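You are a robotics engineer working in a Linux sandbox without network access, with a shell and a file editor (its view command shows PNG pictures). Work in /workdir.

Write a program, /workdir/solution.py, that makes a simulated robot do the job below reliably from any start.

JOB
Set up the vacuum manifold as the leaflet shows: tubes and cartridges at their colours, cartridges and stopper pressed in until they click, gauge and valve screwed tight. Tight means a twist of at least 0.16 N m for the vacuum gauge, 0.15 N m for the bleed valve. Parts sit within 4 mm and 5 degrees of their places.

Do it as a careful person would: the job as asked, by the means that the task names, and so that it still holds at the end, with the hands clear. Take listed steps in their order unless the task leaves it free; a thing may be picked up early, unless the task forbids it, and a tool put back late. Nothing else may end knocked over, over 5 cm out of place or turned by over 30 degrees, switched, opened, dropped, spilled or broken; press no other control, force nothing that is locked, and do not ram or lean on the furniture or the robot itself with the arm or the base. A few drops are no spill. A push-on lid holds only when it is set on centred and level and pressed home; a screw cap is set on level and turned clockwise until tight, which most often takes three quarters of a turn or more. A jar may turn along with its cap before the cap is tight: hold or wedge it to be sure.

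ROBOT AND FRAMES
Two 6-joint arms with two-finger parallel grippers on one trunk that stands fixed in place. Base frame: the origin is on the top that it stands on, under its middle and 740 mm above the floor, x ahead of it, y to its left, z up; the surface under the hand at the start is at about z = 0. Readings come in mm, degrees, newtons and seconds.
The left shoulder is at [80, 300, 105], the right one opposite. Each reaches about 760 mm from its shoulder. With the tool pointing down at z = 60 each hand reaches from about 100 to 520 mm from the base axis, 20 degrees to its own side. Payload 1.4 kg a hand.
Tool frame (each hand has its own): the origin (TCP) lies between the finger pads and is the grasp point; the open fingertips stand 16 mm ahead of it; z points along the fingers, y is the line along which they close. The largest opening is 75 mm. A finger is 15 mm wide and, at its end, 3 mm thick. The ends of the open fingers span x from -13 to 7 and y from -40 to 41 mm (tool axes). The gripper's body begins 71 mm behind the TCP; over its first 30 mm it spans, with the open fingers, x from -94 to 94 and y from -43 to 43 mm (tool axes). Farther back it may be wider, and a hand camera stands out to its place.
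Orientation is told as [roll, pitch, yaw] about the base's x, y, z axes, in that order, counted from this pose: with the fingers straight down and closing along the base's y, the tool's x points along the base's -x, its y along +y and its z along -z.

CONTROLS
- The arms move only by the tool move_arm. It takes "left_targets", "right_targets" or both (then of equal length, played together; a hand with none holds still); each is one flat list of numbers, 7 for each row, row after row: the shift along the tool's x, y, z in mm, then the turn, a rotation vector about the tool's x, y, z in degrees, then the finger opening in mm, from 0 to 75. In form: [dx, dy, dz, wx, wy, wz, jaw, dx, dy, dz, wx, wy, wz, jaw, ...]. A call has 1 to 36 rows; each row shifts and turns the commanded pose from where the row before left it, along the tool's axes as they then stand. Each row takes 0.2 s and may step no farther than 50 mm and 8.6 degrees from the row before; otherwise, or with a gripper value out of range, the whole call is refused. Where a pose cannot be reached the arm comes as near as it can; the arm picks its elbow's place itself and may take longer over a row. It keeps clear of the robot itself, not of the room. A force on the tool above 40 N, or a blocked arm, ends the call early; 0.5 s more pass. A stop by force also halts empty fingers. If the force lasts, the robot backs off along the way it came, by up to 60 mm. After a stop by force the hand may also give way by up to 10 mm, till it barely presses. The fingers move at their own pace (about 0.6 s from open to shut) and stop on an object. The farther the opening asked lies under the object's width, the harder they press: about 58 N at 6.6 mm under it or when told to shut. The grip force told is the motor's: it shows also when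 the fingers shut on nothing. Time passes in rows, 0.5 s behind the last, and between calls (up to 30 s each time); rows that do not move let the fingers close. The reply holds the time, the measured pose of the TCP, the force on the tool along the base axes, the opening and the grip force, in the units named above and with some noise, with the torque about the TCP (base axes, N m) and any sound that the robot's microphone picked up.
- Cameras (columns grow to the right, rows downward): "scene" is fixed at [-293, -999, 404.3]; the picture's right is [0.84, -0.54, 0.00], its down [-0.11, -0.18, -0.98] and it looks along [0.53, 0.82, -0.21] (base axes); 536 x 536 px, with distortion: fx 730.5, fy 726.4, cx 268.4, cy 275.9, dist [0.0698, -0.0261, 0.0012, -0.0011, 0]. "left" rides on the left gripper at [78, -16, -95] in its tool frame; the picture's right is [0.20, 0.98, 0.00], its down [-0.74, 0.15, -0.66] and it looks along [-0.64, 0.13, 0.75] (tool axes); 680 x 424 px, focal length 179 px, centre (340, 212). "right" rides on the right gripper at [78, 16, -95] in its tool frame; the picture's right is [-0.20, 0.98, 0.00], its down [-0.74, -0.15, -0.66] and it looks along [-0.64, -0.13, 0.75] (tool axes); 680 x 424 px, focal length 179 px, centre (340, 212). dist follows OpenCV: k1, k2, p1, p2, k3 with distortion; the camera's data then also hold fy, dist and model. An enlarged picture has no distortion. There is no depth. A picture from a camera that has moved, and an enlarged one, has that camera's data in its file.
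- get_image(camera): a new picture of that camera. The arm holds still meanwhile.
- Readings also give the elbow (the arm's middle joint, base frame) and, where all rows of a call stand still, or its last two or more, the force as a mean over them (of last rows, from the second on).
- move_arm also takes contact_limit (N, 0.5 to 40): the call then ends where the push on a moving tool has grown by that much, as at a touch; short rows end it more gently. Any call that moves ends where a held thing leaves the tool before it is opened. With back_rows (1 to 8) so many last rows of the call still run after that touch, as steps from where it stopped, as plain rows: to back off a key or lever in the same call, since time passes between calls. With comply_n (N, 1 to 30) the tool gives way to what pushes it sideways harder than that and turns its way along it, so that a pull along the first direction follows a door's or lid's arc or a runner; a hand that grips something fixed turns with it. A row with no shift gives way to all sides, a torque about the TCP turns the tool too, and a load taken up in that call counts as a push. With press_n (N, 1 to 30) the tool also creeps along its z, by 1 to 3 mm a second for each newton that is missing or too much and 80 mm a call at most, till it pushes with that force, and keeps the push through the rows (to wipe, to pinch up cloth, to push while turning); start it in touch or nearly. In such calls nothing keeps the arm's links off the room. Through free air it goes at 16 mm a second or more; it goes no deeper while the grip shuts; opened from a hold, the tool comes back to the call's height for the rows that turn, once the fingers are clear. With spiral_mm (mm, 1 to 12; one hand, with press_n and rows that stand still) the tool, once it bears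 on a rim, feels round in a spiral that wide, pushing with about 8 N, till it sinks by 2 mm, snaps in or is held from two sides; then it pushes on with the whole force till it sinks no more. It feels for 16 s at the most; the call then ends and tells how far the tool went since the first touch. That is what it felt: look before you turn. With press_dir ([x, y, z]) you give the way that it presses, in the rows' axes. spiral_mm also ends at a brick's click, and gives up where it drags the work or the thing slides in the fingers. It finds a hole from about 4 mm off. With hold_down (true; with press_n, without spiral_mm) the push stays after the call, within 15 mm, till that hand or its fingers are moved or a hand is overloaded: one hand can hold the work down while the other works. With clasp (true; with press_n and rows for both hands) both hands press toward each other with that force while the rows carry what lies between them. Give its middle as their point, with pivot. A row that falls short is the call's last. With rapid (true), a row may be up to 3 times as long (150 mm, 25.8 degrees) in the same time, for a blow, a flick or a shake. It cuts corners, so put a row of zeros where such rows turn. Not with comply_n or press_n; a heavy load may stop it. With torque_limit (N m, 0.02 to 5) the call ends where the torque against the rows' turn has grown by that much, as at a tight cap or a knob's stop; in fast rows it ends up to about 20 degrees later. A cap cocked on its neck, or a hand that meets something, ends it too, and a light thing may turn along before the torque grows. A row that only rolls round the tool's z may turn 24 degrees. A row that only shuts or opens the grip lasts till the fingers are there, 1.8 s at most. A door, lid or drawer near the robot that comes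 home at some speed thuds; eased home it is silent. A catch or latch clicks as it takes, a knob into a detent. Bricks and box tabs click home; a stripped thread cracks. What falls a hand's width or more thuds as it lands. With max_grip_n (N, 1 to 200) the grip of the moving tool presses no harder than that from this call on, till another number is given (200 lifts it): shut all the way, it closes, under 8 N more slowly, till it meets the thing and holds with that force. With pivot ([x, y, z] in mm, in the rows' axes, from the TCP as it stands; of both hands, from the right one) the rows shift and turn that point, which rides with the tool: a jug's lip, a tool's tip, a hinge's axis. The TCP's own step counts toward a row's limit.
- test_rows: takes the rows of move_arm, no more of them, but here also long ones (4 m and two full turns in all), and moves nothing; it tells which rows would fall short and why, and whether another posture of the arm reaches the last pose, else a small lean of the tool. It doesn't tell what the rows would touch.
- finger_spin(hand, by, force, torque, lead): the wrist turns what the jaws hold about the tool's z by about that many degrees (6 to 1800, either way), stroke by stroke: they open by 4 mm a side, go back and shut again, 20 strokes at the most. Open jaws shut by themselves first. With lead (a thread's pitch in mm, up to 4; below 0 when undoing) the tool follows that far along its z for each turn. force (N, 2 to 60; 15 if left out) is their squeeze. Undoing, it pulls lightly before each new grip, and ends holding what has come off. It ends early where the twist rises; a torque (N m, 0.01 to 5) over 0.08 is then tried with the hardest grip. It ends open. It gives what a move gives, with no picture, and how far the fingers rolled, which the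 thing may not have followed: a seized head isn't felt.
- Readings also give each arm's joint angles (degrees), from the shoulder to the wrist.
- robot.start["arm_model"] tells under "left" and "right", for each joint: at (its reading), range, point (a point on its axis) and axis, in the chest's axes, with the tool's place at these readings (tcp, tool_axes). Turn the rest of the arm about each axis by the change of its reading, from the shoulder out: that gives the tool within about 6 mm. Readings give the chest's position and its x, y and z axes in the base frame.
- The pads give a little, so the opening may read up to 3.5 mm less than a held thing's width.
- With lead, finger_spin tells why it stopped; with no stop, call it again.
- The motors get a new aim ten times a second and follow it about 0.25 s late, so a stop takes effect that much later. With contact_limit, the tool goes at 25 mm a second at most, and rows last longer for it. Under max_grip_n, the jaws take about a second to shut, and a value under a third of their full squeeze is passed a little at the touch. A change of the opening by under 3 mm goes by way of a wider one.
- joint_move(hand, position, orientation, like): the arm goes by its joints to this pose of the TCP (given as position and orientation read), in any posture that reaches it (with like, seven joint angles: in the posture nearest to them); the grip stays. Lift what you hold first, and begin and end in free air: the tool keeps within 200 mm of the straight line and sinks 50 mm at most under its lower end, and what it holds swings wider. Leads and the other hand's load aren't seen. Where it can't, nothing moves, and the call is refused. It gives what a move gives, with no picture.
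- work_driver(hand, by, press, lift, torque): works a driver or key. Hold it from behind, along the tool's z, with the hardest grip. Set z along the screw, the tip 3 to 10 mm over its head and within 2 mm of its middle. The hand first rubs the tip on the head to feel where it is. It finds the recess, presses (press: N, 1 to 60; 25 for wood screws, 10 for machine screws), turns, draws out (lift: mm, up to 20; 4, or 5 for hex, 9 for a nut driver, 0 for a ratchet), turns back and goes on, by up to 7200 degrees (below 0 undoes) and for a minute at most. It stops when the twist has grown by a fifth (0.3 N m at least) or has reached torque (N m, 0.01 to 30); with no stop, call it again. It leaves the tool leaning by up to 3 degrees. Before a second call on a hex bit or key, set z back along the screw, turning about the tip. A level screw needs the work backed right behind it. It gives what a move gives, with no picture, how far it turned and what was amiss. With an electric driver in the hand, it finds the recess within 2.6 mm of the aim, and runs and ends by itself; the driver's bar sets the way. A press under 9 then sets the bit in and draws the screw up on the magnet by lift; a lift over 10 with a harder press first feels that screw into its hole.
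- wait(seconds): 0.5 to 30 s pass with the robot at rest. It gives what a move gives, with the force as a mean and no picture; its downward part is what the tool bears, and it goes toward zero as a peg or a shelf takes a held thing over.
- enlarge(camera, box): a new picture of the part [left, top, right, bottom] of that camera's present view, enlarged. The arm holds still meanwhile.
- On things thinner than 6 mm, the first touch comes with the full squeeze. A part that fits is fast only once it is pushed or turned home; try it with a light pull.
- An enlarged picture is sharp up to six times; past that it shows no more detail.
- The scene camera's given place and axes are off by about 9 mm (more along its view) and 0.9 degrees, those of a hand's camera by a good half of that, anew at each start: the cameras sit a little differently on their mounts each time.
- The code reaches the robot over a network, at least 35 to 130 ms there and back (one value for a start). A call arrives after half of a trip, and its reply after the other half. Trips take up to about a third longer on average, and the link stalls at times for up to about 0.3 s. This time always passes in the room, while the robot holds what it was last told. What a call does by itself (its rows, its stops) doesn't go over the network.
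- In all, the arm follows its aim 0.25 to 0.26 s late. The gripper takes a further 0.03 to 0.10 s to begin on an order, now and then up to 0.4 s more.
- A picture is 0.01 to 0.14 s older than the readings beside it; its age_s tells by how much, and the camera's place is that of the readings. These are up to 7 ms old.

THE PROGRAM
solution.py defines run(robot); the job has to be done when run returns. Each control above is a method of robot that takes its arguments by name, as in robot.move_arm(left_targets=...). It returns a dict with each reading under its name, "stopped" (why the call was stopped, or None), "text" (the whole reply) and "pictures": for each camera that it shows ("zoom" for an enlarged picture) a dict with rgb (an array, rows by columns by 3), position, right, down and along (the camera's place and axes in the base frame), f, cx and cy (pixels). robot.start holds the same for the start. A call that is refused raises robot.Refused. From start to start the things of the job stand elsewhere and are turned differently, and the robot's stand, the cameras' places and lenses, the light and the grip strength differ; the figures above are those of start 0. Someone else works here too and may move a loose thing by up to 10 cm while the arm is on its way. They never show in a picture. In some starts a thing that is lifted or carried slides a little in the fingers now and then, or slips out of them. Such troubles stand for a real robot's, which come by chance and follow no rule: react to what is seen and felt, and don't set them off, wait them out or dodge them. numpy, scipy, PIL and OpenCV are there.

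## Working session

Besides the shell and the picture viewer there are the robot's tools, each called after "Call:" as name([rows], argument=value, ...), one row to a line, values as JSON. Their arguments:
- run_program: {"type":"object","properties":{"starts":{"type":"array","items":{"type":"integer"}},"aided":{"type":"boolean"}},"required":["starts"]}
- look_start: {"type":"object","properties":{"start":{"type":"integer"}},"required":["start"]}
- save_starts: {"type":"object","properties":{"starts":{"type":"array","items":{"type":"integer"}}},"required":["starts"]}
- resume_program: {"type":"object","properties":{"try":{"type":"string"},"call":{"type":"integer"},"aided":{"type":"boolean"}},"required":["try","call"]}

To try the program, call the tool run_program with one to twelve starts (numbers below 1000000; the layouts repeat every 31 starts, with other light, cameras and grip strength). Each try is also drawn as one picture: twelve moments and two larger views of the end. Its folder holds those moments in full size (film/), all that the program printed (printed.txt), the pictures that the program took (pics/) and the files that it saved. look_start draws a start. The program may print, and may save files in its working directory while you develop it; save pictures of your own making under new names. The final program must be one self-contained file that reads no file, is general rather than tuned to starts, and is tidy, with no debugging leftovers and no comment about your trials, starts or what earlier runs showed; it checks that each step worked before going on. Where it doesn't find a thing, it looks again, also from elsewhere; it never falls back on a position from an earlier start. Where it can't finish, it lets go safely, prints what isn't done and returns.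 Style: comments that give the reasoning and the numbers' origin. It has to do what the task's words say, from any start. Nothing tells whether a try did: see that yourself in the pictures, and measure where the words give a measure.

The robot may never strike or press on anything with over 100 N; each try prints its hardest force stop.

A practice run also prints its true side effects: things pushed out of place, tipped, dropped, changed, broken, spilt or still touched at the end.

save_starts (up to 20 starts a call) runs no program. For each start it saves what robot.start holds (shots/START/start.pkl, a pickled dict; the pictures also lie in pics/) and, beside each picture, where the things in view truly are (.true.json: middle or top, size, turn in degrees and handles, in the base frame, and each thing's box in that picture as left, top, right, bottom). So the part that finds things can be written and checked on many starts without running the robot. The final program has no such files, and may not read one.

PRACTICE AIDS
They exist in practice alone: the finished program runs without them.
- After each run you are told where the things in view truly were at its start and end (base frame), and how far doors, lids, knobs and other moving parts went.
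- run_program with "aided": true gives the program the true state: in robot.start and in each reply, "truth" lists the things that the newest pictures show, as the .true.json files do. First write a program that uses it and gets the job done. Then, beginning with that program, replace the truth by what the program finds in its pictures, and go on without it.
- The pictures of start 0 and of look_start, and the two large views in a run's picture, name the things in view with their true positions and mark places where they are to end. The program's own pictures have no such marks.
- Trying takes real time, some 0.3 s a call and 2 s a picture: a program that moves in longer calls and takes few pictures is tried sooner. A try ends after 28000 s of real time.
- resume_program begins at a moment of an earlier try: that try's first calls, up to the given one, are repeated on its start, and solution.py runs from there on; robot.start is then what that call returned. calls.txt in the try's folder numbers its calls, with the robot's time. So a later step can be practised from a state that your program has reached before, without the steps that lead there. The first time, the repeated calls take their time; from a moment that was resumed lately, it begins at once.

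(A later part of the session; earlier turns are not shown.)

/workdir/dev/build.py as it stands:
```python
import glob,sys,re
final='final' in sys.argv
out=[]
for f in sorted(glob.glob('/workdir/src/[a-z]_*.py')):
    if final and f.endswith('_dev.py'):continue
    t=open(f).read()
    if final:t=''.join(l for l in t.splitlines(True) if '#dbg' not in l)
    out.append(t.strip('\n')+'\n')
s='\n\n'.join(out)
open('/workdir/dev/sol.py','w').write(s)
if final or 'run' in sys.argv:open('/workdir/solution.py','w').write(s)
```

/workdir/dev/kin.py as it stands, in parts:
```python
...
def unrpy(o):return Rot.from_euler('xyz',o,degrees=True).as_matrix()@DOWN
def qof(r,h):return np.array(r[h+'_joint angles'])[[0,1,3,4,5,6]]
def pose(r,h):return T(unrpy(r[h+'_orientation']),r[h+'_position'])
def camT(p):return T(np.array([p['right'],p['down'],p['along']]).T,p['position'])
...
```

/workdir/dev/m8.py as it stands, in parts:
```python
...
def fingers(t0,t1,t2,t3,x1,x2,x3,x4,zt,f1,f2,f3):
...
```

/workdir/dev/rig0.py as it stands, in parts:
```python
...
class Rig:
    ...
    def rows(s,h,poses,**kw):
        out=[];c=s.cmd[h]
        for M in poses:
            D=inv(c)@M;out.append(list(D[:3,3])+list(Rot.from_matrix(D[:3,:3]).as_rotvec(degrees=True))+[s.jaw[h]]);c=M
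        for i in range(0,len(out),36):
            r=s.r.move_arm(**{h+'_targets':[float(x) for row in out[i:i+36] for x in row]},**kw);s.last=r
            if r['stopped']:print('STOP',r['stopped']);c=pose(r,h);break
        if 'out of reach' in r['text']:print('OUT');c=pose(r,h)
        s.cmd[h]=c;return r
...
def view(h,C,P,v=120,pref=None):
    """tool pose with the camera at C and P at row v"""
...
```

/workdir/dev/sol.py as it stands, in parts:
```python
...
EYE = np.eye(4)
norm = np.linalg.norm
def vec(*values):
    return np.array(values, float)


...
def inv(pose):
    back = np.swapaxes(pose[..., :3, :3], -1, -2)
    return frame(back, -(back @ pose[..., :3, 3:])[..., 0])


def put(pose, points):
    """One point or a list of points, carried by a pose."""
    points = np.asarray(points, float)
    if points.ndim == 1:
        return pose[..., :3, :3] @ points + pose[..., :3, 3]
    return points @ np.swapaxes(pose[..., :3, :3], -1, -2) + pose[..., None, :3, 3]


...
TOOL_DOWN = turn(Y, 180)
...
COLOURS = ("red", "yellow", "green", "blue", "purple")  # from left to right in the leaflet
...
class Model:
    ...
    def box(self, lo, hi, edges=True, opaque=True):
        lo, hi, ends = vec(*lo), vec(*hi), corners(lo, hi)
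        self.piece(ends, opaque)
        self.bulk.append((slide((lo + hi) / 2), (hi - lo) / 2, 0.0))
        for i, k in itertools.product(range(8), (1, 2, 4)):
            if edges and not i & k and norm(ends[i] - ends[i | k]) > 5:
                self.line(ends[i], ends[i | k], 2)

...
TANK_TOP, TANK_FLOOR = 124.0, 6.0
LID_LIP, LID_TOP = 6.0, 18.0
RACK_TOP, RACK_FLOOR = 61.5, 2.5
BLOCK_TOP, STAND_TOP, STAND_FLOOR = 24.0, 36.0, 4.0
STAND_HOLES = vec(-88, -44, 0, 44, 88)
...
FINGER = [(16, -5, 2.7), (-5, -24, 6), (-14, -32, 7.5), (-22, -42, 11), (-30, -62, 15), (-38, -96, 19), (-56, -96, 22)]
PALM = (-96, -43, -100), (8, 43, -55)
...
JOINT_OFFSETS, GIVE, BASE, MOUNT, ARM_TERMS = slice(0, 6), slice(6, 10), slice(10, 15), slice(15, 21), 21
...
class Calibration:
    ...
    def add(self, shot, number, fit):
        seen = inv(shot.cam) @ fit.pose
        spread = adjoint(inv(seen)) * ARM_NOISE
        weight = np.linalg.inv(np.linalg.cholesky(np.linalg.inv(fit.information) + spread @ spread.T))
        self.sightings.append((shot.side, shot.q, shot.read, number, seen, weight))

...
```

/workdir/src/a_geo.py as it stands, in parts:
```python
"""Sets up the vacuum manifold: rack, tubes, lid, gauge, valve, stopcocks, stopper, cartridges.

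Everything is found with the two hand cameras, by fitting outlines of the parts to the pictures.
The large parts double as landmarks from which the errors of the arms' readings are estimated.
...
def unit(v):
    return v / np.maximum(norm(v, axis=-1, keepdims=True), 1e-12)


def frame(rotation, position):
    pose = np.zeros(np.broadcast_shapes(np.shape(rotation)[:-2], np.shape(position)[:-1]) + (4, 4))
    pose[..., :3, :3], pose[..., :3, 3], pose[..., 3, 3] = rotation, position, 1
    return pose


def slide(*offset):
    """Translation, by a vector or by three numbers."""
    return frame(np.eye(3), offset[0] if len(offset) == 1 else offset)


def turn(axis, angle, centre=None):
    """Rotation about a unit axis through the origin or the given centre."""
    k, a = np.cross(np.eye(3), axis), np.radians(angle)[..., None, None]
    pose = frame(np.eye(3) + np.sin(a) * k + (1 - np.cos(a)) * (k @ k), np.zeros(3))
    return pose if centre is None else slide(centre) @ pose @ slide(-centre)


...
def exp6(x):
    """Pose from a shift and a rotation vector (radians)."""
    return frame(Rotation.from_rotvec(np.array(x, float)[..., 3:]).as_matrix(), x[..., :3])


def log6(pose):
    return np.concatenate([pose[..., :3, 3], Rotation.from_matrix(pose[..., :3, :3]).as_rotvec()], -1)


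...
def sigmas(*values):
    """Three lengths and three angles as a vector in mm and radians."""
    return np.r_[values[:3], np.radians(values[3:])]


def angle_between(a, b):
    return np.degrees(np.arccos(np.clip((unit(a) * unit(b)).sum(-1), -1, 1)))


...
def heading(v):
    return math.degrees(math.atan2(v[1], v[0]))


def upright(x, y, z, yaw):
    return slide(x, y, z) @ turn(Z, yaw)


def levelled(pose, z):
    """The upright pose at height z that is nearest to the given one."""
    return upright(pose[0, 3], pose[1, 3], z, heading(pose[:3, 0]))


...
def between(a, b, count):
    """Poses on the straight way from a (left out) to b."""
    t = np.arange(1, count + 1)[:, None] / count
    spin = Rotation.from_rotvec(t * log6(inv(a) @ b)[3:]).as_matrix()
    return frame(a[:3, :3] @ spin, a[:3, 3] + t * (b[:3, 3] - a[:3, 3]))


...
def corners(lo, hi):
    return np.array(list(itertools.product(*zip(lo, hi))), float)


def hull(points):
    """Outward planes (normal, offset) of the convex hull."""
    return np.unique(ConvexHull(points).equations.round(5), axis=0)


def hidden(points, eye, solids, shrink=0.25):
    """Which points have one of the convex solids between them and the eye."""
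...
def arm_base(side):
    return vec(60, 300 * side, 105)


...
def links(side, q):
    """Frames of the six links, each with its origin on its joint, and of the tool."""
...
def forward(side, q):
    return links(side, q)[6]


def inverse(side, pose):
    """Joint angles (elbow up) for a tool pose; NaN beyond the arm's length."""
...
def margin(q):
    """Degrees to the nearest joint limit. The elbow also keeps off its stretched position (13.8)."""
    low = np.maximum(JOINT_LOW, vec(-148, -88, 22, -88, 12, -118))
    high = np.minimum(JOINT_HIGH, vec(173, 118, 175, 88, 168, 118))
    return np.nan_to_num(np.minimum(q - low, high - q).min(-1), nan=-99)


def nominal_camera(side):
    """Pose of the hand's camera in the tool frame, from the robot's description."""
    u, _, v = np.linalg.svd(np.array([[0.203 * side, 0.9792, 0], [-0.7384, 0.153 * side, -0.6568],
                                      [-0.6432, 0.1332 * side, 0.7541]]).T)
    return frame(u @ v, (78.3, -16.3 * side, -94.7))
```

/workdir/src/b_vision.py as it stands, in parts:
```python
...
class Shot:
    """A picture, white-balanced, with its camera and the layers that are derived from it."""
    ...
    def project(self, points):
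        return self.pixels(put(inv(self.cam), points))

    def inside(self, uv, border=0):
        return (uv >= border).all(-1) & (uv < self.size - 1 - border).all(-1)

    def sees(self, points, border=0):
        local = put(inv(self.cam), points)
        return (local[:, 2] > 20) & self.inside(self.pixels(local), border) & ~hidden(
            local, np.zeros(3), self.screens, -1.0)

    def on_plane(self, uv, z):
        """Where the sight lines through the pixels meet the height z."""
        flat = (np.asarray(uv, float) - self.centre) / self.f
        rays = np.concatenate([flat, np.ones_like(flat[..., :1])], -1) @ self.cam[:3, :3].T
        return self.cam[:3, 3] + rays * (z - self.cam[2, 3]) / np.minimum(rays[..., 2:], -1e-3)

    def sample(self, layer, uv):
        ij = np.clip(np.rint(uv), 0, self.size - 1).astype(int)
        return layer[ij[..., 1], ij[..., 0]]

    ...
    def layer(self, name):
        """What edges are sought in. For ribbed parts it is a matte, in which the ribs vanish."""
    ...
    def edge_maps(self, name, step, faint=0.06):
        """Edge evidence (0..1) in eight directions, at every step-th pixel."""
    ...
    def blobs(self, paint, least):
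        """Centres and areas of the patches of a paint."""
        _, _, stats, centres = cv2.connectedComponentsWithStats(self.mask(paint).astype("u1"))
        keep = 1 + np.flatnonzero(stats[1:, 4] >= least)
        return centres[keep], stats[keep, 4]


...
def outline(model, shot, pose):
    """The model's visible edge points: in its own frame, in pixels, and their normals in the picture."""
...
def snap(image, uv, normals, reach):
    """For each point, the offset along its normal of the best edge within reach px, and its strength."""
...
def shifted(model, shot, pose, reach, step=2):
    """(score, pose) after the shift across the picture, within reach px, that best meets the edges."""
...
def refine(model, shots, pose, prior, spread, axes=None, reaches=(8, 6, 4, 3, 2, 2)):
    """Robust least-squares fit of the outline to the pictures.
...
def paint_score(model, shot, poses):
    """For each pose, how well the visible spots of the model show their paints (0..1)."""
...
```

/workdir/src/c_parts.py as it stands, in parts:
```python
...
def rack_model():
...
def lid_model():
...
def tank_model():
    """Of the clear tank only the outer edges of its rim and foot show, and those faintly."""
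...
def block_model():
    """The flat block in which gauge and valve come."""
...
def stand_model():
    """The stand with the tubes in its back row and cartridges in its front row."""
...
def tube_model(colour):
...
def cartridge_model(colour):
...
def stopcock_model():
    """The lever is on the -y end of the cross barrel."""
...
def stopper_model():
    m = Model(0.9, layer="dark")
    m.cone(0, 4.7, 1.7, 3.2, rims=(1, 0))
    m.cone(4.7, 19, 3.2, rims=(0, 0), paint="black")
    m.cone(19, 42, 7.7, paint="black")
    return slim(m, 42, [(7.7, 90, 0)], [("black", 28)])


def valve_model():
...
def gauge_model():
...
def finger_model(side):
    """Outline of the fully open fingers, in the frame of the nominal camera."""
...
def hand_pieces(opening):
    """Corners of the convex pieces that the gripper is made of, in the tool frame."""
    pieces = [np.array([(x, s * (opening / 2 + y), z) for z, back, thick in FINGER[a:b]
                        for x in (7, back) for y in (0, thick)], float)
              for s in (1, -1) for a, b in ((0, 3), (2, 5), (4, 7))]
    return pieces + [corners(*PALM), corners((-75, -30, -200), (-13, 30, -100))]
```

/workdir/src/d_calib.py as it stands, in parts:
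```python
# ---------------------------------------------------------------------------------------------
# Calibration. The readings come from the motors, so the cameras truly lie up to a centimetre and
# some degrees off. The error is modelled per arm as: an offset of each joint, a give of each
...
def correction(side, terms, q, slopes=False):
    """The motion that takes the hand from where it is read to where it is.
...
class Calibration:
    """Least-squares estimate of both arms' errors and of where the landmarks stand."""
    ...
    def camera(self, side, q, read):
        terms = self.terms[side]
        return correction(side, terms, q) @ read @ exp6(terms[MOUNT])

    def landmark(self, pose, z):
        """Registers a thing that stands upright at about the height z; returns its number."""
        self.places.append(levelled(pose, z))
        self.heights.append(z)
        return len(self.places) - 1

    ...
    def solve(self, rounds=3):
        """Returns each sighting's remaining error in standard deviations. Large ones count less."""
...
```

```bash
cd /workdir/src
cat > e_room.py <<'E'
# ---------------------------------------------------------------------------------------------
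# What is in the way, and paths around it

FAR = 40.0  # clearances beyond this are not told apart
CELL = 6.0  # of the map of the table
GRID = np.stack(np.meshgrid(np.arange(-120, 850, CELL), np.arange(-900, 1250, CELL), indexing="ij"), -1)
LEVELS = vec(0, 10, 20, 32, 45, 60, 80, 100, 130, 165, 200, 240, 280, 330)

# The arm as balls (link, centre, radius); link 6 is the tool.
ARM_BALLS = ([(1, (0, 0, z), 36) for z in (110, 160, 210)] + [(2, (0, 0, 0), 44), (2, (40, 0, 50), 40)]
             + [(2, (x, 0, 60), 31) for x in (90, 130, 170, 210)] + [(3, (0, 0, 0), 38), (3, (70, 0, 40), 40)])
HAND_BALLS = ([((x, y, z), 15) for x in (-82, -56, -30, -5) for y in (-29, 0, 29) for z in (-69, -88)]
              + [((-44, 0, z), 33) for z in (-115, -142, -170)])


class Thing:
    def __init__(self, kind, model, pose, colour=None):
        self.kind, self.model, self.pose, self.colour = kind, model, pose, colour
        self.name = f"{colour} {kind}" if colour else kind
        self.landmark = None  # its number in the calibration, while it stands still
        self.seat = None  # the thing in which it stands, and how deep
        self.depth = 0.0
        self.done = False

    def bulk(self):
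        return [(self.pose @ place, half, radius) for place, half, radius in self.model.bulk]


def shell(model):
    """Points all over a model, for its clearance while it is carried."""
    points = []
    for place, half, radius in model.bulk:
        if radius:
            a = np.arange(8) * np.pi / 4
            around = np.c_[np.cos(a), np.sin(a)] * radius
        else:
            xs, ys = (np.linspace(-h, h, 2 + int(h / 11)) for h in half[:2])
            around = [(x, y) for x in xs for y in ys if abs(x) == half[0] or abs(y) == half[1]]
        points.append(put(place, [(x, y, z) for x, y in around
                                  for z in np.linspace(-half[2], half[2], 2 + int(half[2] / 10))]))
    return np.vstack(points)


def hand_balls(side, opening):
    """The hand as points with radii, in the tool frame; the fingers are sampled finely."""
    zs, backs, thicks = np.array(FINGER[::-1], float).T
    balls = list(HAND_BALLS)
    for z, s in itertools.product((16, 10, 3, -5, -14, -22, -30, -38, -52), (1, -1)):
        back, thick = np.interp(z, zs, backs), np.interp(z, zs, thicks)
        for x in np.linspace(7, back, min(6, 2 + int((7 - back) / 9))):
            balls += [((x, s * (opening / 2 + y), z), 0) for y in ((0, thick) if x in (7, back) else (thick,))]
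    lens = vec(81, -16.5 * side, -106)
    balls += [(lens, 19)] + [(lens + t * (vec(-10, 0, -120) - lens), 10) for t in (0.3, 0.55, 0.8)]
    return np.array([b[0] for b in balls], float), np.array([b[1] for b in balls], float)


def arm_bulk(side, q, opening):
    """An arm as an obstacle."""
    frames = links(side, q)
    boxes = [(1, (-38, -38, -30), (38, 38, 300)), (2, (-40, -38, -40), (270, 38, 95)),
             (3, (-35, -36, -36), (112, 36, 80)), (6, *PALM), (6, (-77, -33, -200), (-11, 33, -100)),
             (6, (-10, -16.5 * side - 16, -126), (98, -16.5 * side + 16, -90))]
    for s, ((z1, _, _), (z0, back, thick)) in itertools.product((1, -1), zip(FINGER, FINGER[1:])):
        y0, y1 = sorted((s * opening / 2, s * (opening / 2 + thick)))
        boxes.append((6, (back, y0, z0), (7, y1, z1)))
    return [(frames[k] @ slide((vec(*lo) + hi) / 2), (vec(*hi) - lo) / 2, 0.0) for k, lo, hi in boxes]


# The arms' columns and the camera mast between them.
TRUNK = [(slide(66, y, 75), vec(48, 48, 75), 48.0) for y in (300, -300)] + [(slide(-10, 0, 300), vec(62, 62, 300), 62.0)]


def bulk_distance(points, radii, bulk):
    """Distance from each ball to the nearest of the rounded boxes, up to FAR."""
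    out = np.full(len(points), FAR)
    columns = np.ascontiguousarray(points.T)
    lo, hi, pad = columns.min(1), columns.max(1), FAR / 2 + radii.max()
    for place, half, radius in bulk:
        middle, extent = place[:3, 3], abs(place[:3, :3]) @ half + pad
        if (middle + extent < lo).any() or (middle - extent > hi).any():
            continue
        near = np.flatnonzero(abs(columns[1] - middle[1]) < extent[1])
        near = near[(abs(columns[0, near] - middle[0]) < extent[0]) & (abs(columns[2, near] - middle[2]) < extent[2])]
        x, y, z = (abs((points[near] - middle) @ place[:3, :3]) - half + (radius, radius, 0)).T
        flat = np.hypot(np.maximum(x, 0), np.maximum(y, 0)) + np.minimum(np.maximum(x, y), 0) - radius
        gap = np.hypot(np.maximum(flat, 0), np.maximum(z, 0)) + np.minimum(np.maximum(flat, z), 0)
        out[near] = np.minimum(out[near], gap - radii[near])
    return out


def silhouette(shot, pieces, grow):
    """Mask of where convex pieces (corners in the base frame) appear in a picture."""
    mask = np.zeros(shot.rgb.shape[:2], "u1")
    for piece in pieces:
        local = put(inv(shot.cam), piece)
        front, behind = local[local[:, 2] > 15], local[local[:, 2] <= 15]
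        if len(front):
            t = (front[:, None, 2:] - 15) / (front[:, None, 2:] - behind[:, 2:])
            cut = (front[:, None] + t * (behind - front[:, None])).reshape(-1, 3)
            cv2.fillConvexPoly(mask, cv2.convexHull(np.rint(shot.pixels(np.vstack([front, cut]))).astype("i")), 1)
    return cv2.dilate(mask, np.ones((2 * grow + 1,) * 2, "u1")) > 0


class Room:
    """The known things, the walls, and a map of whatever else stands on the table."""

    def __init__(self):
        self.things = []
        self.floor = np.zeros(GRID.shape[:2], bool)  # where the bare table has been seen
        self.walls = self.clutter = None
        self.heights = np.zeros(GRID.shape[:2])

    def of_kind(self, kind, colour=None):
        return [t for t in self.things if t.kind == kind and colour in (None, t.colour)]

    def one(self, kind):
        return next(iter(self.of_kind(kind)), None)

    def chart(self, shots):
        """Carves the map: a place is free if the table is seen through it from anywhere.

        It is taken if it shows something unknown in every picture that has it in view.
        """
        cells = GRID.reshape(-1, 2)
        free, taken = np.zeros((2, len(LEVELS), len(cells)), "u1")
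        known = [put(t.pose, p) for t in self.things if t.kind != "tank" for p in t.model.pieces]
        for shot in shots:
            table = cv2.erode(shot.mask("table").astype("u1"), np.ones((3, 3), "u1")) > 0
            covered = shot.robot | silhouette(shot, known, int(2 + shot.f / 90))
            state = np.where(covered, 0, np.where(table, 1, 2)).astype("u1")
            back = inv(shot.cam).astype("f")
            flat = cells.astype("f") @ back[:3, :2].T + back[:3, 3]
            for k, z in enumerate(LEVELS):
                local = flat + z * back[:3, 2]
                uv = shot.pixels(local)
                seen = np.flatnonzero(shot.inside(uv) & (local[:, 2] > 20) & (local[:, 2] < 750)
                                      & (norm(local, axis=1) < 3.5 * (shot.cam[2, 3] - z)))
                shown = shot.sample(state, uv[seen])
                free[k, seen] += shown == 1
                taken[k, seen] += shown == 2
            shot.cache.clear()
        free, taken = free.reshape((-1,) + GRID.shape[:2]), taken.reshape((-1,) + GRID.shape[:2])
        self.floor = ndimage.binary_opening((free[0] > 0) & (free[0] >= taken[0]), iterations=2)
        # The walls lie beyond the table; behind its front edge, where the robot stands, is open air.
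        home = [(-450, -440), (-450, 440), (430, -440), (430, 440)]
        self.walls = hull(np.vstack([cv2.convexHull(GRID[self.floor].astype("f"))[:, 0], home]))
        solid = (free == 0) & (taken > 0)
        solid[0] = (taken[0] > free[0]) & (GRID[..., 0] > 130)
        solid[4:] |= (free[4:] == 0) & solid[3]
        self.heights = np.r_[0, LEVELS[1:], 400][np.cumprod(solid, 0).sum(0)]
        self.heights = ndimage.grey_opening(self.heights, 2)
        self.fill_clutter()

    def fill_clutter(self):
        """Distance to the clutter from each voxel. Stubs under 25 mm next to known things are their shadows."""
        points = np.c_[GRID.reshape(-1, 2), np.full(GRID[..., 0].size, 6.0)]
        gap = bulk_distance(points, np.zeros(len(points)), [b for t in self.things for b in t.bulk()])
        gap = gap.reshape(self.heights.shape)
        self.heights[(gap < 9) | ((gap < 20) & (self.heights < 25))] = 0
        empty = np.arange(CELL / 2, 400, CELL) > self.heights[..., None]
        self.clutter = np.minimum(np.stack([ndimage.distance_transform_edt(e) * CELL if not e.all() else e * 99.0
                                            for e in np.moveaxis(empty, 2, 0)], 2), 99).astype("f")
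        for k in range(1, self.clutter.shape[2]):
            self.clutter[..., k] = np.minimum(self.clutter[..., k], self.clutter[..., k - 1] + 0.8 * CELL)

    def distance(self, points, radii, ignore=(), extra=()):
        """Clearance of each ball. The flat table is known best, so it counts as 2 mm farther."""
        bulk = [b for t in self.things if t not in ignore for b in t.bulk()] + list(extra)
        out = np.minimum(bulk_distance(points, radii, bulk), points[:, 2] - radii + 2)
        if self.walls is not None:
            index = np.rint((points - (*GRID[0, 0], CELL / 2)) / CELL).astype(int)
            gap = self.clutter[tuple(np.clip(index, 0, np.array(self.clutter.shape) - 1).T)] - CELL / 2
            out = np.minimum(out, gap - radii)
            outer = np.flatnonzero((abs(points[:, 1]) > 350) | (points[:, 0] > 350))
            gap = -(points[outer, :2] @ self.walls[:, :2].T + self.walls[:, 2]).max(1)
            out[outer] = np.minimum(out[outer], gap - radii[outer])
        return out
E
cat > f_arm.py <<'E'
# ---------------------------------------------------------------------------------------------
# An arm: its readings, its pictures and its moves

PARK = vec(-10, -30, 95, 70, 90, 0)  # drawn in and high, over the robot's own foot
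JOINT_REACH = vec(6, 6, 6, 4.5, 3.5, 2.5)  # about how many mm the hand moves for a degree of each joint
ROOMY = 20.0  # clearance on the way: the arm trails its command and cuts corners by about 10 mm


class Trouble(Exception):
    """A step did not go as it should."""


class Arm:
    def __init__(self, robot, name, room, calibration):
        self.robot, self.name, self.room, self.calibration = robot, name, room, calibration
        self.side, self.other = (1 if name == "left" else -1), None
        self.take(robot.start)
        self.command, self.bias, self.jaw = self.read, EYE, min(75.0, self.width)
        self.held, self.grip = None, None  # the thing in the hand, and its pose in the tool frame
        self.eye = nominal_camera(self.side)  # the camera's pose in the frame of the fingers
        self.random = np.random.default_rng(0)
        picture = robot.start["pictures"][name]
        # The gripper's grey body fills the bottom of each picture and tells the camera's colour cast.
        grey = picture["rgb"][340:415, 305:375].reshape(-1, 3).mean(0) + 1
        self.gains = grey.mean() / grey
        self.mount = inv(self.read) @ Shot(picture, self.gains).read

    def take(self, reply):
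        angles = Rotation.from_euler("xyz", reply[self.name + "_orientation"], degrees=True)
        self.read = frame(angles.as_matrix(), reply[self.name + "_position"]) @ TOOL_DOWN
        self.q = np.delete(reply[self.name + "_joint angles"], 2)
        self.width = reply[self.name + "_width"]
        self.force, self.torque = (np.array(reply[self.name + k]) for k in ("_contact_force", "_ft_torque"))

    @property
    def tip(self):
        """From the tool frame that the readings go by to that of the real fingers."""
        return self.mount @ exp6(self.calibration.terms[self.side][MOUNT]) @ inv(self.eye)

    @property
    def tool(self):
        """Where the fingers truly are."""
        return correction(self.side, self.calibration.terms[self.side], self.q) @ self.read @ self.tip

    def as_read(self, poses):
        """What the readings will be when the fingers are at these poses."""
        read = wanted = poses @ inv(self.tip)
        for _ in range(2):
            q = inverse(self.side, read)
            q = np.where(np.isnan(q), vec(0, 70, 16, 40, 90, 0), q)
            read = inv(correction(self.side, self.calibration.terms[self.side], q)) @ wanted
        return read

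    # Pictures

    def develop(self, picture):
        shot = Shot(picture, self.gains)
        shot.side, shot.q = self.side, self.q
        shot.screens = [hull(put(inv(self.eye), piece)) for piece in hand_pieces(self.width)]
        shot.cam = self.calibration.camera(self.side, shot.q, shot.read)
        self.log(shot, picture)  #dbg
        return shot

    def robot_mask(self, shot):
        """Where the robot itself shows in a picture."""
        bulk = TRUNK + arm_bulk(self.side, self.q, 0)[:2] + arm_bulk(-self.side, self.other.q, 0)[:6]
        pieces = [put(self.tool, piece) for piece in hand_pieces(self.width + 4)]
        pieces.append(put(self.tool, corners((-96, -50, -110), (14, 50, -50))))
        return silhouette(shot, pieces + [put(place, corners(-half, half)) for place, half, _ in bulk],
                          int(shot.f / 25))

    def picture(self, box=None):
        if box is None:
            return self.develop(self.robot.get_image(camera=self.name)["pictures"][self.name])
        return self.develop(self.robot.enlarge(camera=self.name, box=[int(v) for v in box])["pictures"]["zoom"])

    def pixels(self, points):
        """Where points fall in the plain picture, and which are in front of the camera."""
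        local = put(inv(self.tool @ self.eye), points)
        return (340, 212) + 179.3 * local[:, :2] / np.maximum(local[:, 2:], 1), local[:, 2] > 20

    def zoom(self, points, slack=8.0):
        """The largest picture that holds the points with some mm of slack around them."""
        points = np.asarray(points, float)
        uv, ahead = self.pixels((points[:, None] + slack * np.vstack([np.eye(3), -np.eye(3)])).reshape(-1, 3))
        uv = np.clip(uv[ahead] if ahead.any() else uv, 0, (680, 424))
        full = vec(680, 424)
        size = np.floor(full * np.clip((np.ptp(uv, axis=0) / full).max(), 1 / 6, 1))
        corner = np.clip(np.rint((uv.min(0) + uv.max(0) - size) / 2), 0, full - size)
        return self.picture([*corner, *(corner + size)])

    def find_fingers(self):
        """Measures where the camera sits relative to the open fingers. Returns whether it worked."""
        shot, model = self.picture((204, 127, 476, 297)), finger_model(self.side)
        shot.cam, shot.screens = EYE, []
        tries = sorted((shifted(model, shot, slide(0, 0, z), 55) for z in range(-18, 19, 3)), key=lambda t: -t[0])
        fit = max((refine(model, [shot], pose, EYE, sigmas(6, 6, 7, 0.2, 0.2, 0.3)) for _, pose in tries[:3]),
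                  key=lambda f: f.good)
        print(self.name, "fingers", round(fit.good, 2), fit.pose[:3, 3].round(1))  #dbg
        if fit.good > 0.75:
            self.eye = nominal_camera(self.side) @ inv(fit.pose)
        return fit.good > 0.75

    # Clearance and paths

    def clearance(self, poses, opening, load=None, ignore=(), q=None):
        """Least clearance of the arm at each tool pose, with load: points that it carries."""
        q = np.nan_to_num(inverse(self.side, poses)) if q is None else q
        frames = links(self.side, q)
        points, radii = hand_balls(self.side, opening)
        if load is not None:
            points, radii = np.vstack([points, load]), np.r_[radii, np.zeros(len(load))]
        hand = put(poses, points)
        own = bulk_distance((hand @ frames[1][:, :3, :3] + inv(frames[1])[:, None, :3, 3]).reshape(-1, 3),
                            np.tile(radii, len(q)), [(slide(0, 0, 140), vec(34, 34, 140), 34.0)])
        arm = np.stack([put(frames[k], centre) for k, centre, _ in ARM_BALLS], 1)
        radii = np.r_[radii, [r for _, _, r in ARM_BALLS]]
        extra = TRUNK + arm_bulk(-self.side, inverse(-self.side, self.other.tool), self.other.width)
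        gaps = self.room.distance(np.concatenate([hand, arm], 1).reshape(-1, 3), np.tile(radii, len(q)),
                                  (self.held, *ignore), extra).reshape(len(q), -1)
        gaps[:, -len(ARM_BALLS)] += 2 * ROOMY  # the upper arm starts at its own column
        return np.minimum(gaps.min(1), own.reshape(len(q), -1).min(1) + 5)

    def route(self, goal):
        """Joint angles of a clear way to the goal, by a search among raised and random postures."""
        start = inverse(self.side, self.tool)
        start = self.q if np.isnan(start).any() else start
        load = None if self.held is None else put(self.grip, shell(self.held.model))

        def room_at(q):
            poses = forward(self.side, q)
            gaps = self.clearance(poses, self.width, load, q=q)
            if self.held is not None and self.held.kind in ("rack", "lid"):  # carried about level
                gaps[(poses @ self.grip)[:, 2, 2] < 0.85] = -1
            return gaps

        def length(a, b):
            return norm((a - b) * JOINT_REACH, axis=-1)

        ends = room_at(np.array([start, goal]))

        def needed(q, roomy):
            return np.minimum(roomy, np.minimum(ends[0] - 1.5 + 0.12 * length(q, start),
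                                                ends[1] - 1.5 + 0.12 * length(q, goal)))

        def clear(a, b, roomy):
            q = np.linspace(a, b, 3 + int(length(a, b) / 14))
            return (room_at(q) >= needed(q, roomy)).all()

        if clear(start, goal, ROOMY):
            return np.array([start, goal])
        for roomy, count in ((ROOMY, 60), (ROOMY, 200), (0.6 * ROOMY, 300)):
            nodes = self.postures(start, goal, count)
            nodes = np.vstack([start, goal, nodes[room_at(nodes) >= needed(nodes, roomy)]])
            cost = length(nodes[:, None], nodes) + 40
            heap, reached, checks = [(0.0, 0.0, 0, 0)], {}, 0
            while heap and 1 not in reached and checks < 5 * count:
                _, spent, node, parent = heapq.heappop(heap)
                checks += node not in reached
                if node not in reached and (node == 0 or clear(nodes[parent], nodes[node], roomy)):
                    reached[node] = parent
                    for k in {1, *np.argsort(cost[node])[:25]} - set(reached):
                        heapq.heappush(heap, (spent + cost[node, k] + 1.6 * cost[k, 1] * (k != 1),
                                              spent + cost[node, k], k, node))
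            if 1 in reached:
                path = [1]
                while path[-1]:
                    path.append(reached[path[-1]])
                return nodes[path[::-1]]
        raise Trouble(f"the {self.name} arm has no clear way")

    def postures(self, start, goal, count):
        """Postures on the way between two, with the hand raised, drawn in and tilted by random amounts."""
        r = self.random.uniform(size=(6, 3 * count))
        share = np.clip(r[0] * 2 - 0.5, 0, 1)[:, None]
        poses = forward(self.side, start + share * (goal - start))
        out = unit((poses[:, :3, 3] - arm_base(self.side)) * (1, 1, 0))
        poses[:, :3, 3] += r[1, :, None] * (260 * r[2, :, None] * Z - 170 * (r[3, :, None] - 0.25) * out)
        tilt = np.cross(out, Z) * np.radians(55 * r[1] * (r[4] - 0.3))[:, None]
        poses[:, :3, :3] = Rotation.from_rotvec(tilt).as_matrix() @ poses[:, :3, :3]
        q = inverse(self.side, poses)
        q[r[5] < 0.15] = (PARK + self.random.normal(size=q.shape) * (35, 15, 15, 15, 25, 40))[r[5] < 0.15]
        return q[margin(q) > 4][:count]

    # Moves

    def send(self, commands, **options):
        """Plays commanded poses as rows. Returns the reply of the last call."""
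        commands = np.asarray(commands)
        steps = log6(inv(np.concatenate([[self.command], commands[:-1]])) @ commands)
        rows = np.c_[steps[:, :3], np.degrees(steps[:, 3:]), np.full(len(steps), self.jaw)]
        for first in range(0, len(rows), 36):
            reply = self.robot.move_arm(**{self.name + "_targets": rows[first:first + 36].ravel().tolist()}, **options)
            self.take(reply)
            self.other.take(reply)
            self.command = commands[:first + 36][-1]
            self.note(reply, options)  #dbg
            gap, twist = distance(self.command, self.read)
            if reply["stopped"] or "press_n" in options or gap > 25 or twist > 12:
                self.command, self.bias = self.read, EYE
                break
        if self.held is not None:
            self.held.pose = self.tool @ self.grip
        return reply

    def follow(self, poses, speed, still=0, **options):
        """Runs along closely spaced true poses at up to speed mm a row, easing in and out."""
        commands = np.concatenate([[self.command], self.as_read(poses) @ self.bias])
        gap, twist = distance(commands[:-1], commands[1:])
        course = np.r_[0, np.cumsum(np.maximum(gap / speed, twist / min(7.0, speed / 3)) + 1e-9)]
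        marks = [0.0]
        while marks[-1] < course[-1]:
            ease = 0.35 + 0.6 * min(marks[-1], course[-1] - marks[-1]) if speed > 10 else 1
            marks.append(marks[-1] + min(1, ease))
        at = np.interp(vec(*marks[1:]) * course[-1] / marks[-1], course, np.arange(len(course)))
        i = np.minimum(at.astype(int), len(commands) - 2)
        rows = commands[i] @ exp6(log6(inv(commands[i]) @ commands[i + 1]) * (at - i)[:, None])
        return self.send(list(rows) + [rows[-1]] * still, **options)

    def line(self, goal, speed=12.0, **options):
        """Straight to a true pose."""
        start = self.tool
        return self.follow(between(start, goal, 1 + int(distance(start, goal)[0] / 25)), speed, **options)

    def travel(self, goal):
        """To a true pose or to joint angles, around everything."""
        q = goal if goal.ndim == 1 else inverse(self.side, goal)
        if margin(q) < 0:
            raise Trouble(f"the {self.name} arm cannot reach there")
        for _ in range(3):
            path = self.route(q)
            self.bias = EYE
            dense = np.vstack([np.linspace(a, b, 2 + int(abs(a - b).max() / 2))[1:] for a, b in zip(path, path[1:])])
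            reply = self.follow(forward(self.side, dense), 40.0)
            if not reply["stopped"] and distance(self.tool, forward(self.side, q))[0] < 20:
                return
            if self.held is not None and self.width < 2:
                break
        raise Trouble(f"the {self.name} arm was stopped on its way: {reply['stopped']}")

    def settle(self, goal, tolerance=0.5, tries=3):
        """Friction leaves the tool about a millimetre off its command; this aims past the goal by as much."""
        for _ in range(tries):
            error = inv(self.tool) @ goal
            gap, twist = distance(EYE, error)
            if gap < tolerance and twist < 0.8 * tolerance:
                break
            if gap > 12:
                raise Trouble(f"the {self.name} hand does not get to its place")
            self.send(between(self.command, self.command @ error, 1 + int(max(gap / 6, twist / 4))))
            self.bias = inv(self.as_read(goal)) @ self.command

    def jaws(self, opening, **options):
        self.jaw = float(np.clip(opening, 0, 75))
        return self.send([self.command] * 3, **options)
E
cat > g_find.py <<'E'
# ---------------------------------------------------------------------------------------------
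# Finding things

LANDMARKS = {"lid": lid_model(), "rack": rack_model(), "stand": stand_model(), "block": block_model(),
             "tank": tank_model()}
# What the job needs besides: (kind, colour) -> model, count.
PARTS = {**{("tube", c): (tube_model(c), 1) for c in COLOURS},
         **{("cartridge", c): (cartridge_model(c), 1) for c in COLOURS},
         ("gauge", None): (gauge_model(), 1), ("valve", None): (valve_model(), 1),
         ("stopcock", None): (stopcock_model(), 5), ("stopper", None): (stopper_model(), 1)}
# Postures from which a hand looks over the table: drawn in and high, the wrist turned to one side
# or the other so that the camera looks down. Those turned farthest toward a wall come last.
LOOKOUTS = {1: [(-17, -25, 86, 82, 58, 104), (6, -17, 76, 79, 152, -102), (41, -30, 107, 83, 141, -106),
                (30, -20, 92, 82, 54, 95), (-45, -36, 95, 82, 57, 106), (-30, -22, 92, 81, 140, -104),
                (-75, -25, 102, 80, 56, 104)],
            -1: [(-3, -10, 89, 82, 51, 80), (20, -26, 100, 82, 141, -104), (46, -29, 115, 82, 131, -108),
                 (30, -20, 92, 82, 54, 95), (-25, -22, 92, 81, 140, -104), (-56, -23, 96, 83, 56, 107)]}
TILES = [(0, 0, 360, 224), (320, 0, 680, 224), (0, 200, 360, 424), (320, 200, 680, 424)]


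def bounds(model, pose):
    points = np.vstack(model.pieces)
    return put(pose, corners(points.min(0), points.max(0)))


def poses_from_marks(model, shot):
    """Upright poses at which most of the model's row of marks meets patches of their paint."""
    spots = np.array([spot for spot, _ in model.marks], float)
    paints = [[paint] if paint else COLOURS for _, paint in model.marks]
    patches = {}
    for paint in {p for options in paints for p in options}:
        uv, area = shot.blobs(paint, 3)
        points = shot.on_plane(uv, spots[0, 2])
        size = area * (put(inv(shot.cam), points)[:, 2] / shot.f) ** 2
        keep = (size < (70 if paint == "black" else 700)) & (norm(points - shot.cam[:3, 3], axis=1) < 900)
        patches[paint] = points[keep & ~shot.sample(shot.robot, uv)][:80]
    found = [np.vstack([patches[p] for p in options]) for options in paints]
    poses = []
    for i, j in itertools.permutations(range(len(spots)), 2):
        span = spots[j, 0] - spots[i, 0]
        if span > 60:
            ratio = norm(found[j] - found[i][:, None], axis=2) / span
            for a, b in np.argwhere(abs(ratio - 1) < 0.09):
                a, b = found[i][a], found[j][b]
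                pose = slide((a + b) / 2) @ turn(Z, heading(b - a)) @ slide(-(spots[i] + spots[j]) / 2)
                misses = vec(*[norm(f - p, axis=1).min(initial=99) for f, p in zip(found, put(pose, spots))])
                if (misses < 9).sum() >= 4:
                    poses.append((np.minimum(misses, 12).sum(), pose))
    distinct = []
    for _, pose in sorted(poses, key=lambda p: p[0]):
        if all(max(distance(pose, other)) > 15 for other in distinct):
            distinct.append(pose)
    return distinct[:4]


def fit_landmark(model, shot, pose, slack):
    """Fit of a large thing that may be slack mm from where it is expected."""
    scale = shot.f / norm(pose[:3, 3] - shot.cam[:3, 3])
    spread = sigmas(12, 12, 12, 2, 2, 3)
    starts = [pose]
    if slack > 3:
        towards = unit(shot.cam[:3, 3] - pose[:3, 3])
        guesses = [slide(towards * d * slack) @ pose @ turn(Z, a) for d in (0, -0.6, 0.6) for a in (0, -2.5, 2.5)]
        starts = [p for _, p in sorted((shifted(model, shot, g, slack * scale, 3) for g in guesses),
                                       key=lambda t: -t[0])[:3]]
    return max((refine(model, [shot], start, start, spread) for start in starts), key=lambda f: f.good)


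def rest_axes(model, pose):
    """Frame at a lying part's middle, with x along it and z up."""
    middle, axis = put(pose, (0, 0, model.length / 2)), pose[:3, 2]
    return slide(middle) @ turn(Z, heading(axis) if abs(axis[2]) < 0.9 else 0)


def fit_part(model, shot, guesses, slack, loose=1.0):
    """Best fit among the guesses of a slim part at rest, with the share of its paints that show."""
    scale = shot.f / put(inv(shot.cam), guesses[0][:3, 3])[2]
    tries = sorted((shifted(model, shot, g, slack * scale) + (g,) for g in guesses), key=lambda t: -t[0])
    fits = []
    for _, start, guess in tries[:3]:
        middle, eye = put(start, (0, 0, model.length / 2)), shot.cam[:3, 3]
        rise = put(guess, (0, 0, model.length / 2))[2] - middle[2]
        standing = abs(guess[2, 2]) > 0.9
        if not standing or eye[2] - middle[2] > 0.6 * norm(eye - middle):  # back to its height, along the sight line
            start = slide((eye - middle) * rise / (eye - middle)[2]) @ start
        spread = sigmas(5, 5, 0.7, 0.7, 0.7, 10) if standing else sigmas(5, 5, 0.7 * loose, 5, 0.7 * loose, 8)
        fit = refine(model, [shot], start, start, spread, rest_axes(model, start), (10, 8, 6, 4, 3, 2, 2))
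        fit.paint = float(paint_score(model, shot, fit.pose)) if model.paints else 1.0
        fits.append(fit)
    return max(fits, key=lambda f: f.good + 0.5 * f.paint)


def convincing(fit):
    return fit.count > 30 and fit.good > 0.55 and fit.paint > 0.5 and fit.good + 0.5 * fit.paint > 1.03


class Finder:
    """Keeps the room's things up to date from the hands' pictures."""

    def __init__(self, arms, room, calibration):
        self.arms, self.room, self.calibration = arms, room, calibration
        self.overview = []  # the wide pictures of the last survey

    # Large things

    def register(self, thing, z):
        thing.landmark = self.calibration.landmark(thing.pose, z)
        thing.pose = self.calibration.places[thing.landmark]

    def recalibrate(self, shots=()):
        """Solves anew. Whatever stands in a landmark moves along with it."""
        errors = self.calibration.solve()
        for thing in self.room.things:
            if thing.landmark is not None:
                self.relocate(thing, self.calibration.places[thing.landmark])
        for shot in shots:
            shot.cam = self.calibration.camera(shot.side, shot.q, shot.read)
        return errors

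    def relocate(self, thing, pose):
        motion, thing.pose = pose @ inv(thing.pose), pose
        for other in self.room.things:
            if other.seat is thing and other.landmark is None:
                self.relocate(other, motion @ other.pose)

    def screen(self, shot, *subjects):
        """Lets all things but the subjects hide what is behind them in a picture."""
        back, middle = inv(shot.cam), vec(0, 0, 0)
        for thing in self.room.things:
            uv = shot.project(bounds(thing.model, thing.pose))
            if thing not in subjects and (uv.max(0) > 0).all() and (uv.min(0) < shot.size).all():
                shot.screens += [planes @ inv(back @ thing.pose) for planes in thing.model.solids
                                 if (planes @ (*put(inv(back @ thing.pose), middle), 1)).max() > 2]
        return shot

    def in_view(self, arm, points):
        """The share of the points that the hand's camera has in view, past its own fingers."""
        uv, ahead = arm.pixels(points)
        screens = [hull(piece) for piece in hand_pieces(arm.width)]
        return (ahead & (uv > 0).all(1) & (uv < (680, 424)).all(1)
                & ~hidden(put(inv(arm.tool), points), arm.eye[:3, 3], screens, -1.0)).mean()

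    def sight(self, arm, thing, slack):
        """Fits a large thing in a new picture. Returns the picture and the fit, or None."""
        shot = self.screen(arm.zoom(bounds(thing.model, thing.pose), slack + 4), thing)
        fit = fit_landmark(thing.model, shot, thing.pose, slack)
        self.show(thing.name, thing.model, shot, fit)  #dbg
        enough = fit.count > 0.25 * sum(map(len, thing.model.points))
        return (shot, fit) if enough and fit.good > (0.6 if thing.kind in ("stand", "tank") else 0.75) else None

    def spot_landmarks(self, arm, shots):
        """Looks for the large things that are still missing, and measures the known ones in view."""
        for kind, model in LANDMARKS.items():
            thing = self.room.one(kind)
            if thing is not None:
                near = norm(thing.pose[:2, 3] - arm.tool[:2, 3]) < 560
                seen = near and self.in_view(arm, put(thing.pose, np.vstack(model.points)[::9])) > 0.55
                sightings = sum(s[0] == arm.side for s in self.calibration.sightings)
                seen = seen and self.sight(arm, thing, 28 if sightings < 3 else 14)
                if seen:
                    self.calibration.add(seen[0], thing.landmark, seen[1])
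                    self.recalibrate(shots)
            elif kind != "tank":
                rough = [fit_landmark(model, shot, pose, 10) for shot in shots for pose in poses_from_marks(model, shot)]
                for fit in sorted((f for f in rough if f.good > 0.6), key=lambda f: -f.good)[:2]:
                    thing = Thing(kind, model, fit.pose)
                    seen = self.sight(arm, thing, 4)
                    if seen and seen[1].pose[2, 2] > 0.99 and abs(seen[1].pose[2, 3]) < 28:
                        self.room.things.append(thing)
                        self.register(thing, 0.0)
                        self.calibration.add(seen[0], thing.landmark, seen[1])
                        self.recalibrate(shots)
                        break

    def tank_guesses(self, shots):
        """Places where the pictures agree on a rectangle of faint edges at the height of the tank's rim."""
        step = 2.5
        grid = np.stack(np.meshgrid(np.arange(100, 620, step), np.arange(-500, 900, step), [TANK_TOP],
                                    indexing="ij"), -1)[:, :, 0]
        points = grid.reshape(-1, 3)
        total, views = np.zeros((2, len(points))), np.zeros(len(points))
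        known = [put(t.pose, p) for t in self.room.things for p in t.model.pieces]
        for shot in shots:
            uv = shot.project(points)
            seen = np.flatnonzero(shot.inside(uv, 3) & (put(inv(shot.cam), points)[:, 2] > 20)
                                  & (norm(points - shot.cam[:3, 3], axis=1) < 2.4 * (shot.cam[2, 3] - TANK_TOP)))
            seen = seen[~shot.sample(shot.robot | silhouette(shot, known, 3), uv[seen])]
            maps, (u, v) = shot.edge_maps("rgb", 1, 0.022), np.rint(uv[seen]).astype(int).T
            for k, axis in enumerate((X, Y)):
                along = shot.project(points[seen] + axis) - uv[seen]
                direction = np.rint(np.arctan2(-along[:, 0], along[:, 1]) * 8 / np.pi).astype(int) % 8
                total[k, seen] += maps[direction, v, u]
            views[seen] += 1
            shot.cache.clear()
        evidence = (total / (views + 1)).reshape((2,) + grid.shape[:2]).astype("f")
        guesses = []
        for yaw in range(-114, -65, 2):
            score = 0
            for k, (a, b) in enumerate((((110, 0, 0), (0, 40, 0)), ((0, 50, 0), (100, 0, 0)))):
                for s in (1, -1):
                    spots = put(turn(Z, yaw), s * vec(*a) + np.linspace(-1, 1, 30)[:, None] * b)
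                    kernel = np.zeros((101, 101), "f")
                    np.add.at(kernel, tuple((np.rint(spots[:, :2] / step).astype(int) + 50).T), 1 / 30)
                    score = score + np.sqrt(np.maximum(cv2.filter2D(evidence[k], -1, kernel,
                                                                    borderType=cv2.BORDER_CONSTANT), 0))
            guesses.append((score.max(), upright(*grid.reshape(-1, 3)[score.argmax(), :2], 0, yaw)))
        return [pose for _, pose in sorted(guesses, key=lambda g: -g[0])]

    def find_tank(self):
        model, tried = LANDMARKS["tank"], []
        for guess in self.tank_guesses(self.overview):
            if len(tried) == 3 or any(distance(guess, other)[0] < 15 for other in tried):
                continue
            tried.append(guess)
            arm, shots = min(self.arms, key=lambda a: abs(guess[1, 3] - arm_base(a.side)[1])), []
            for _ in range(3):
                self.look_at(arm, put(guess, np.vstack(model.points)[::16]), 300, [s.cam[:3, 3] for s in shots])
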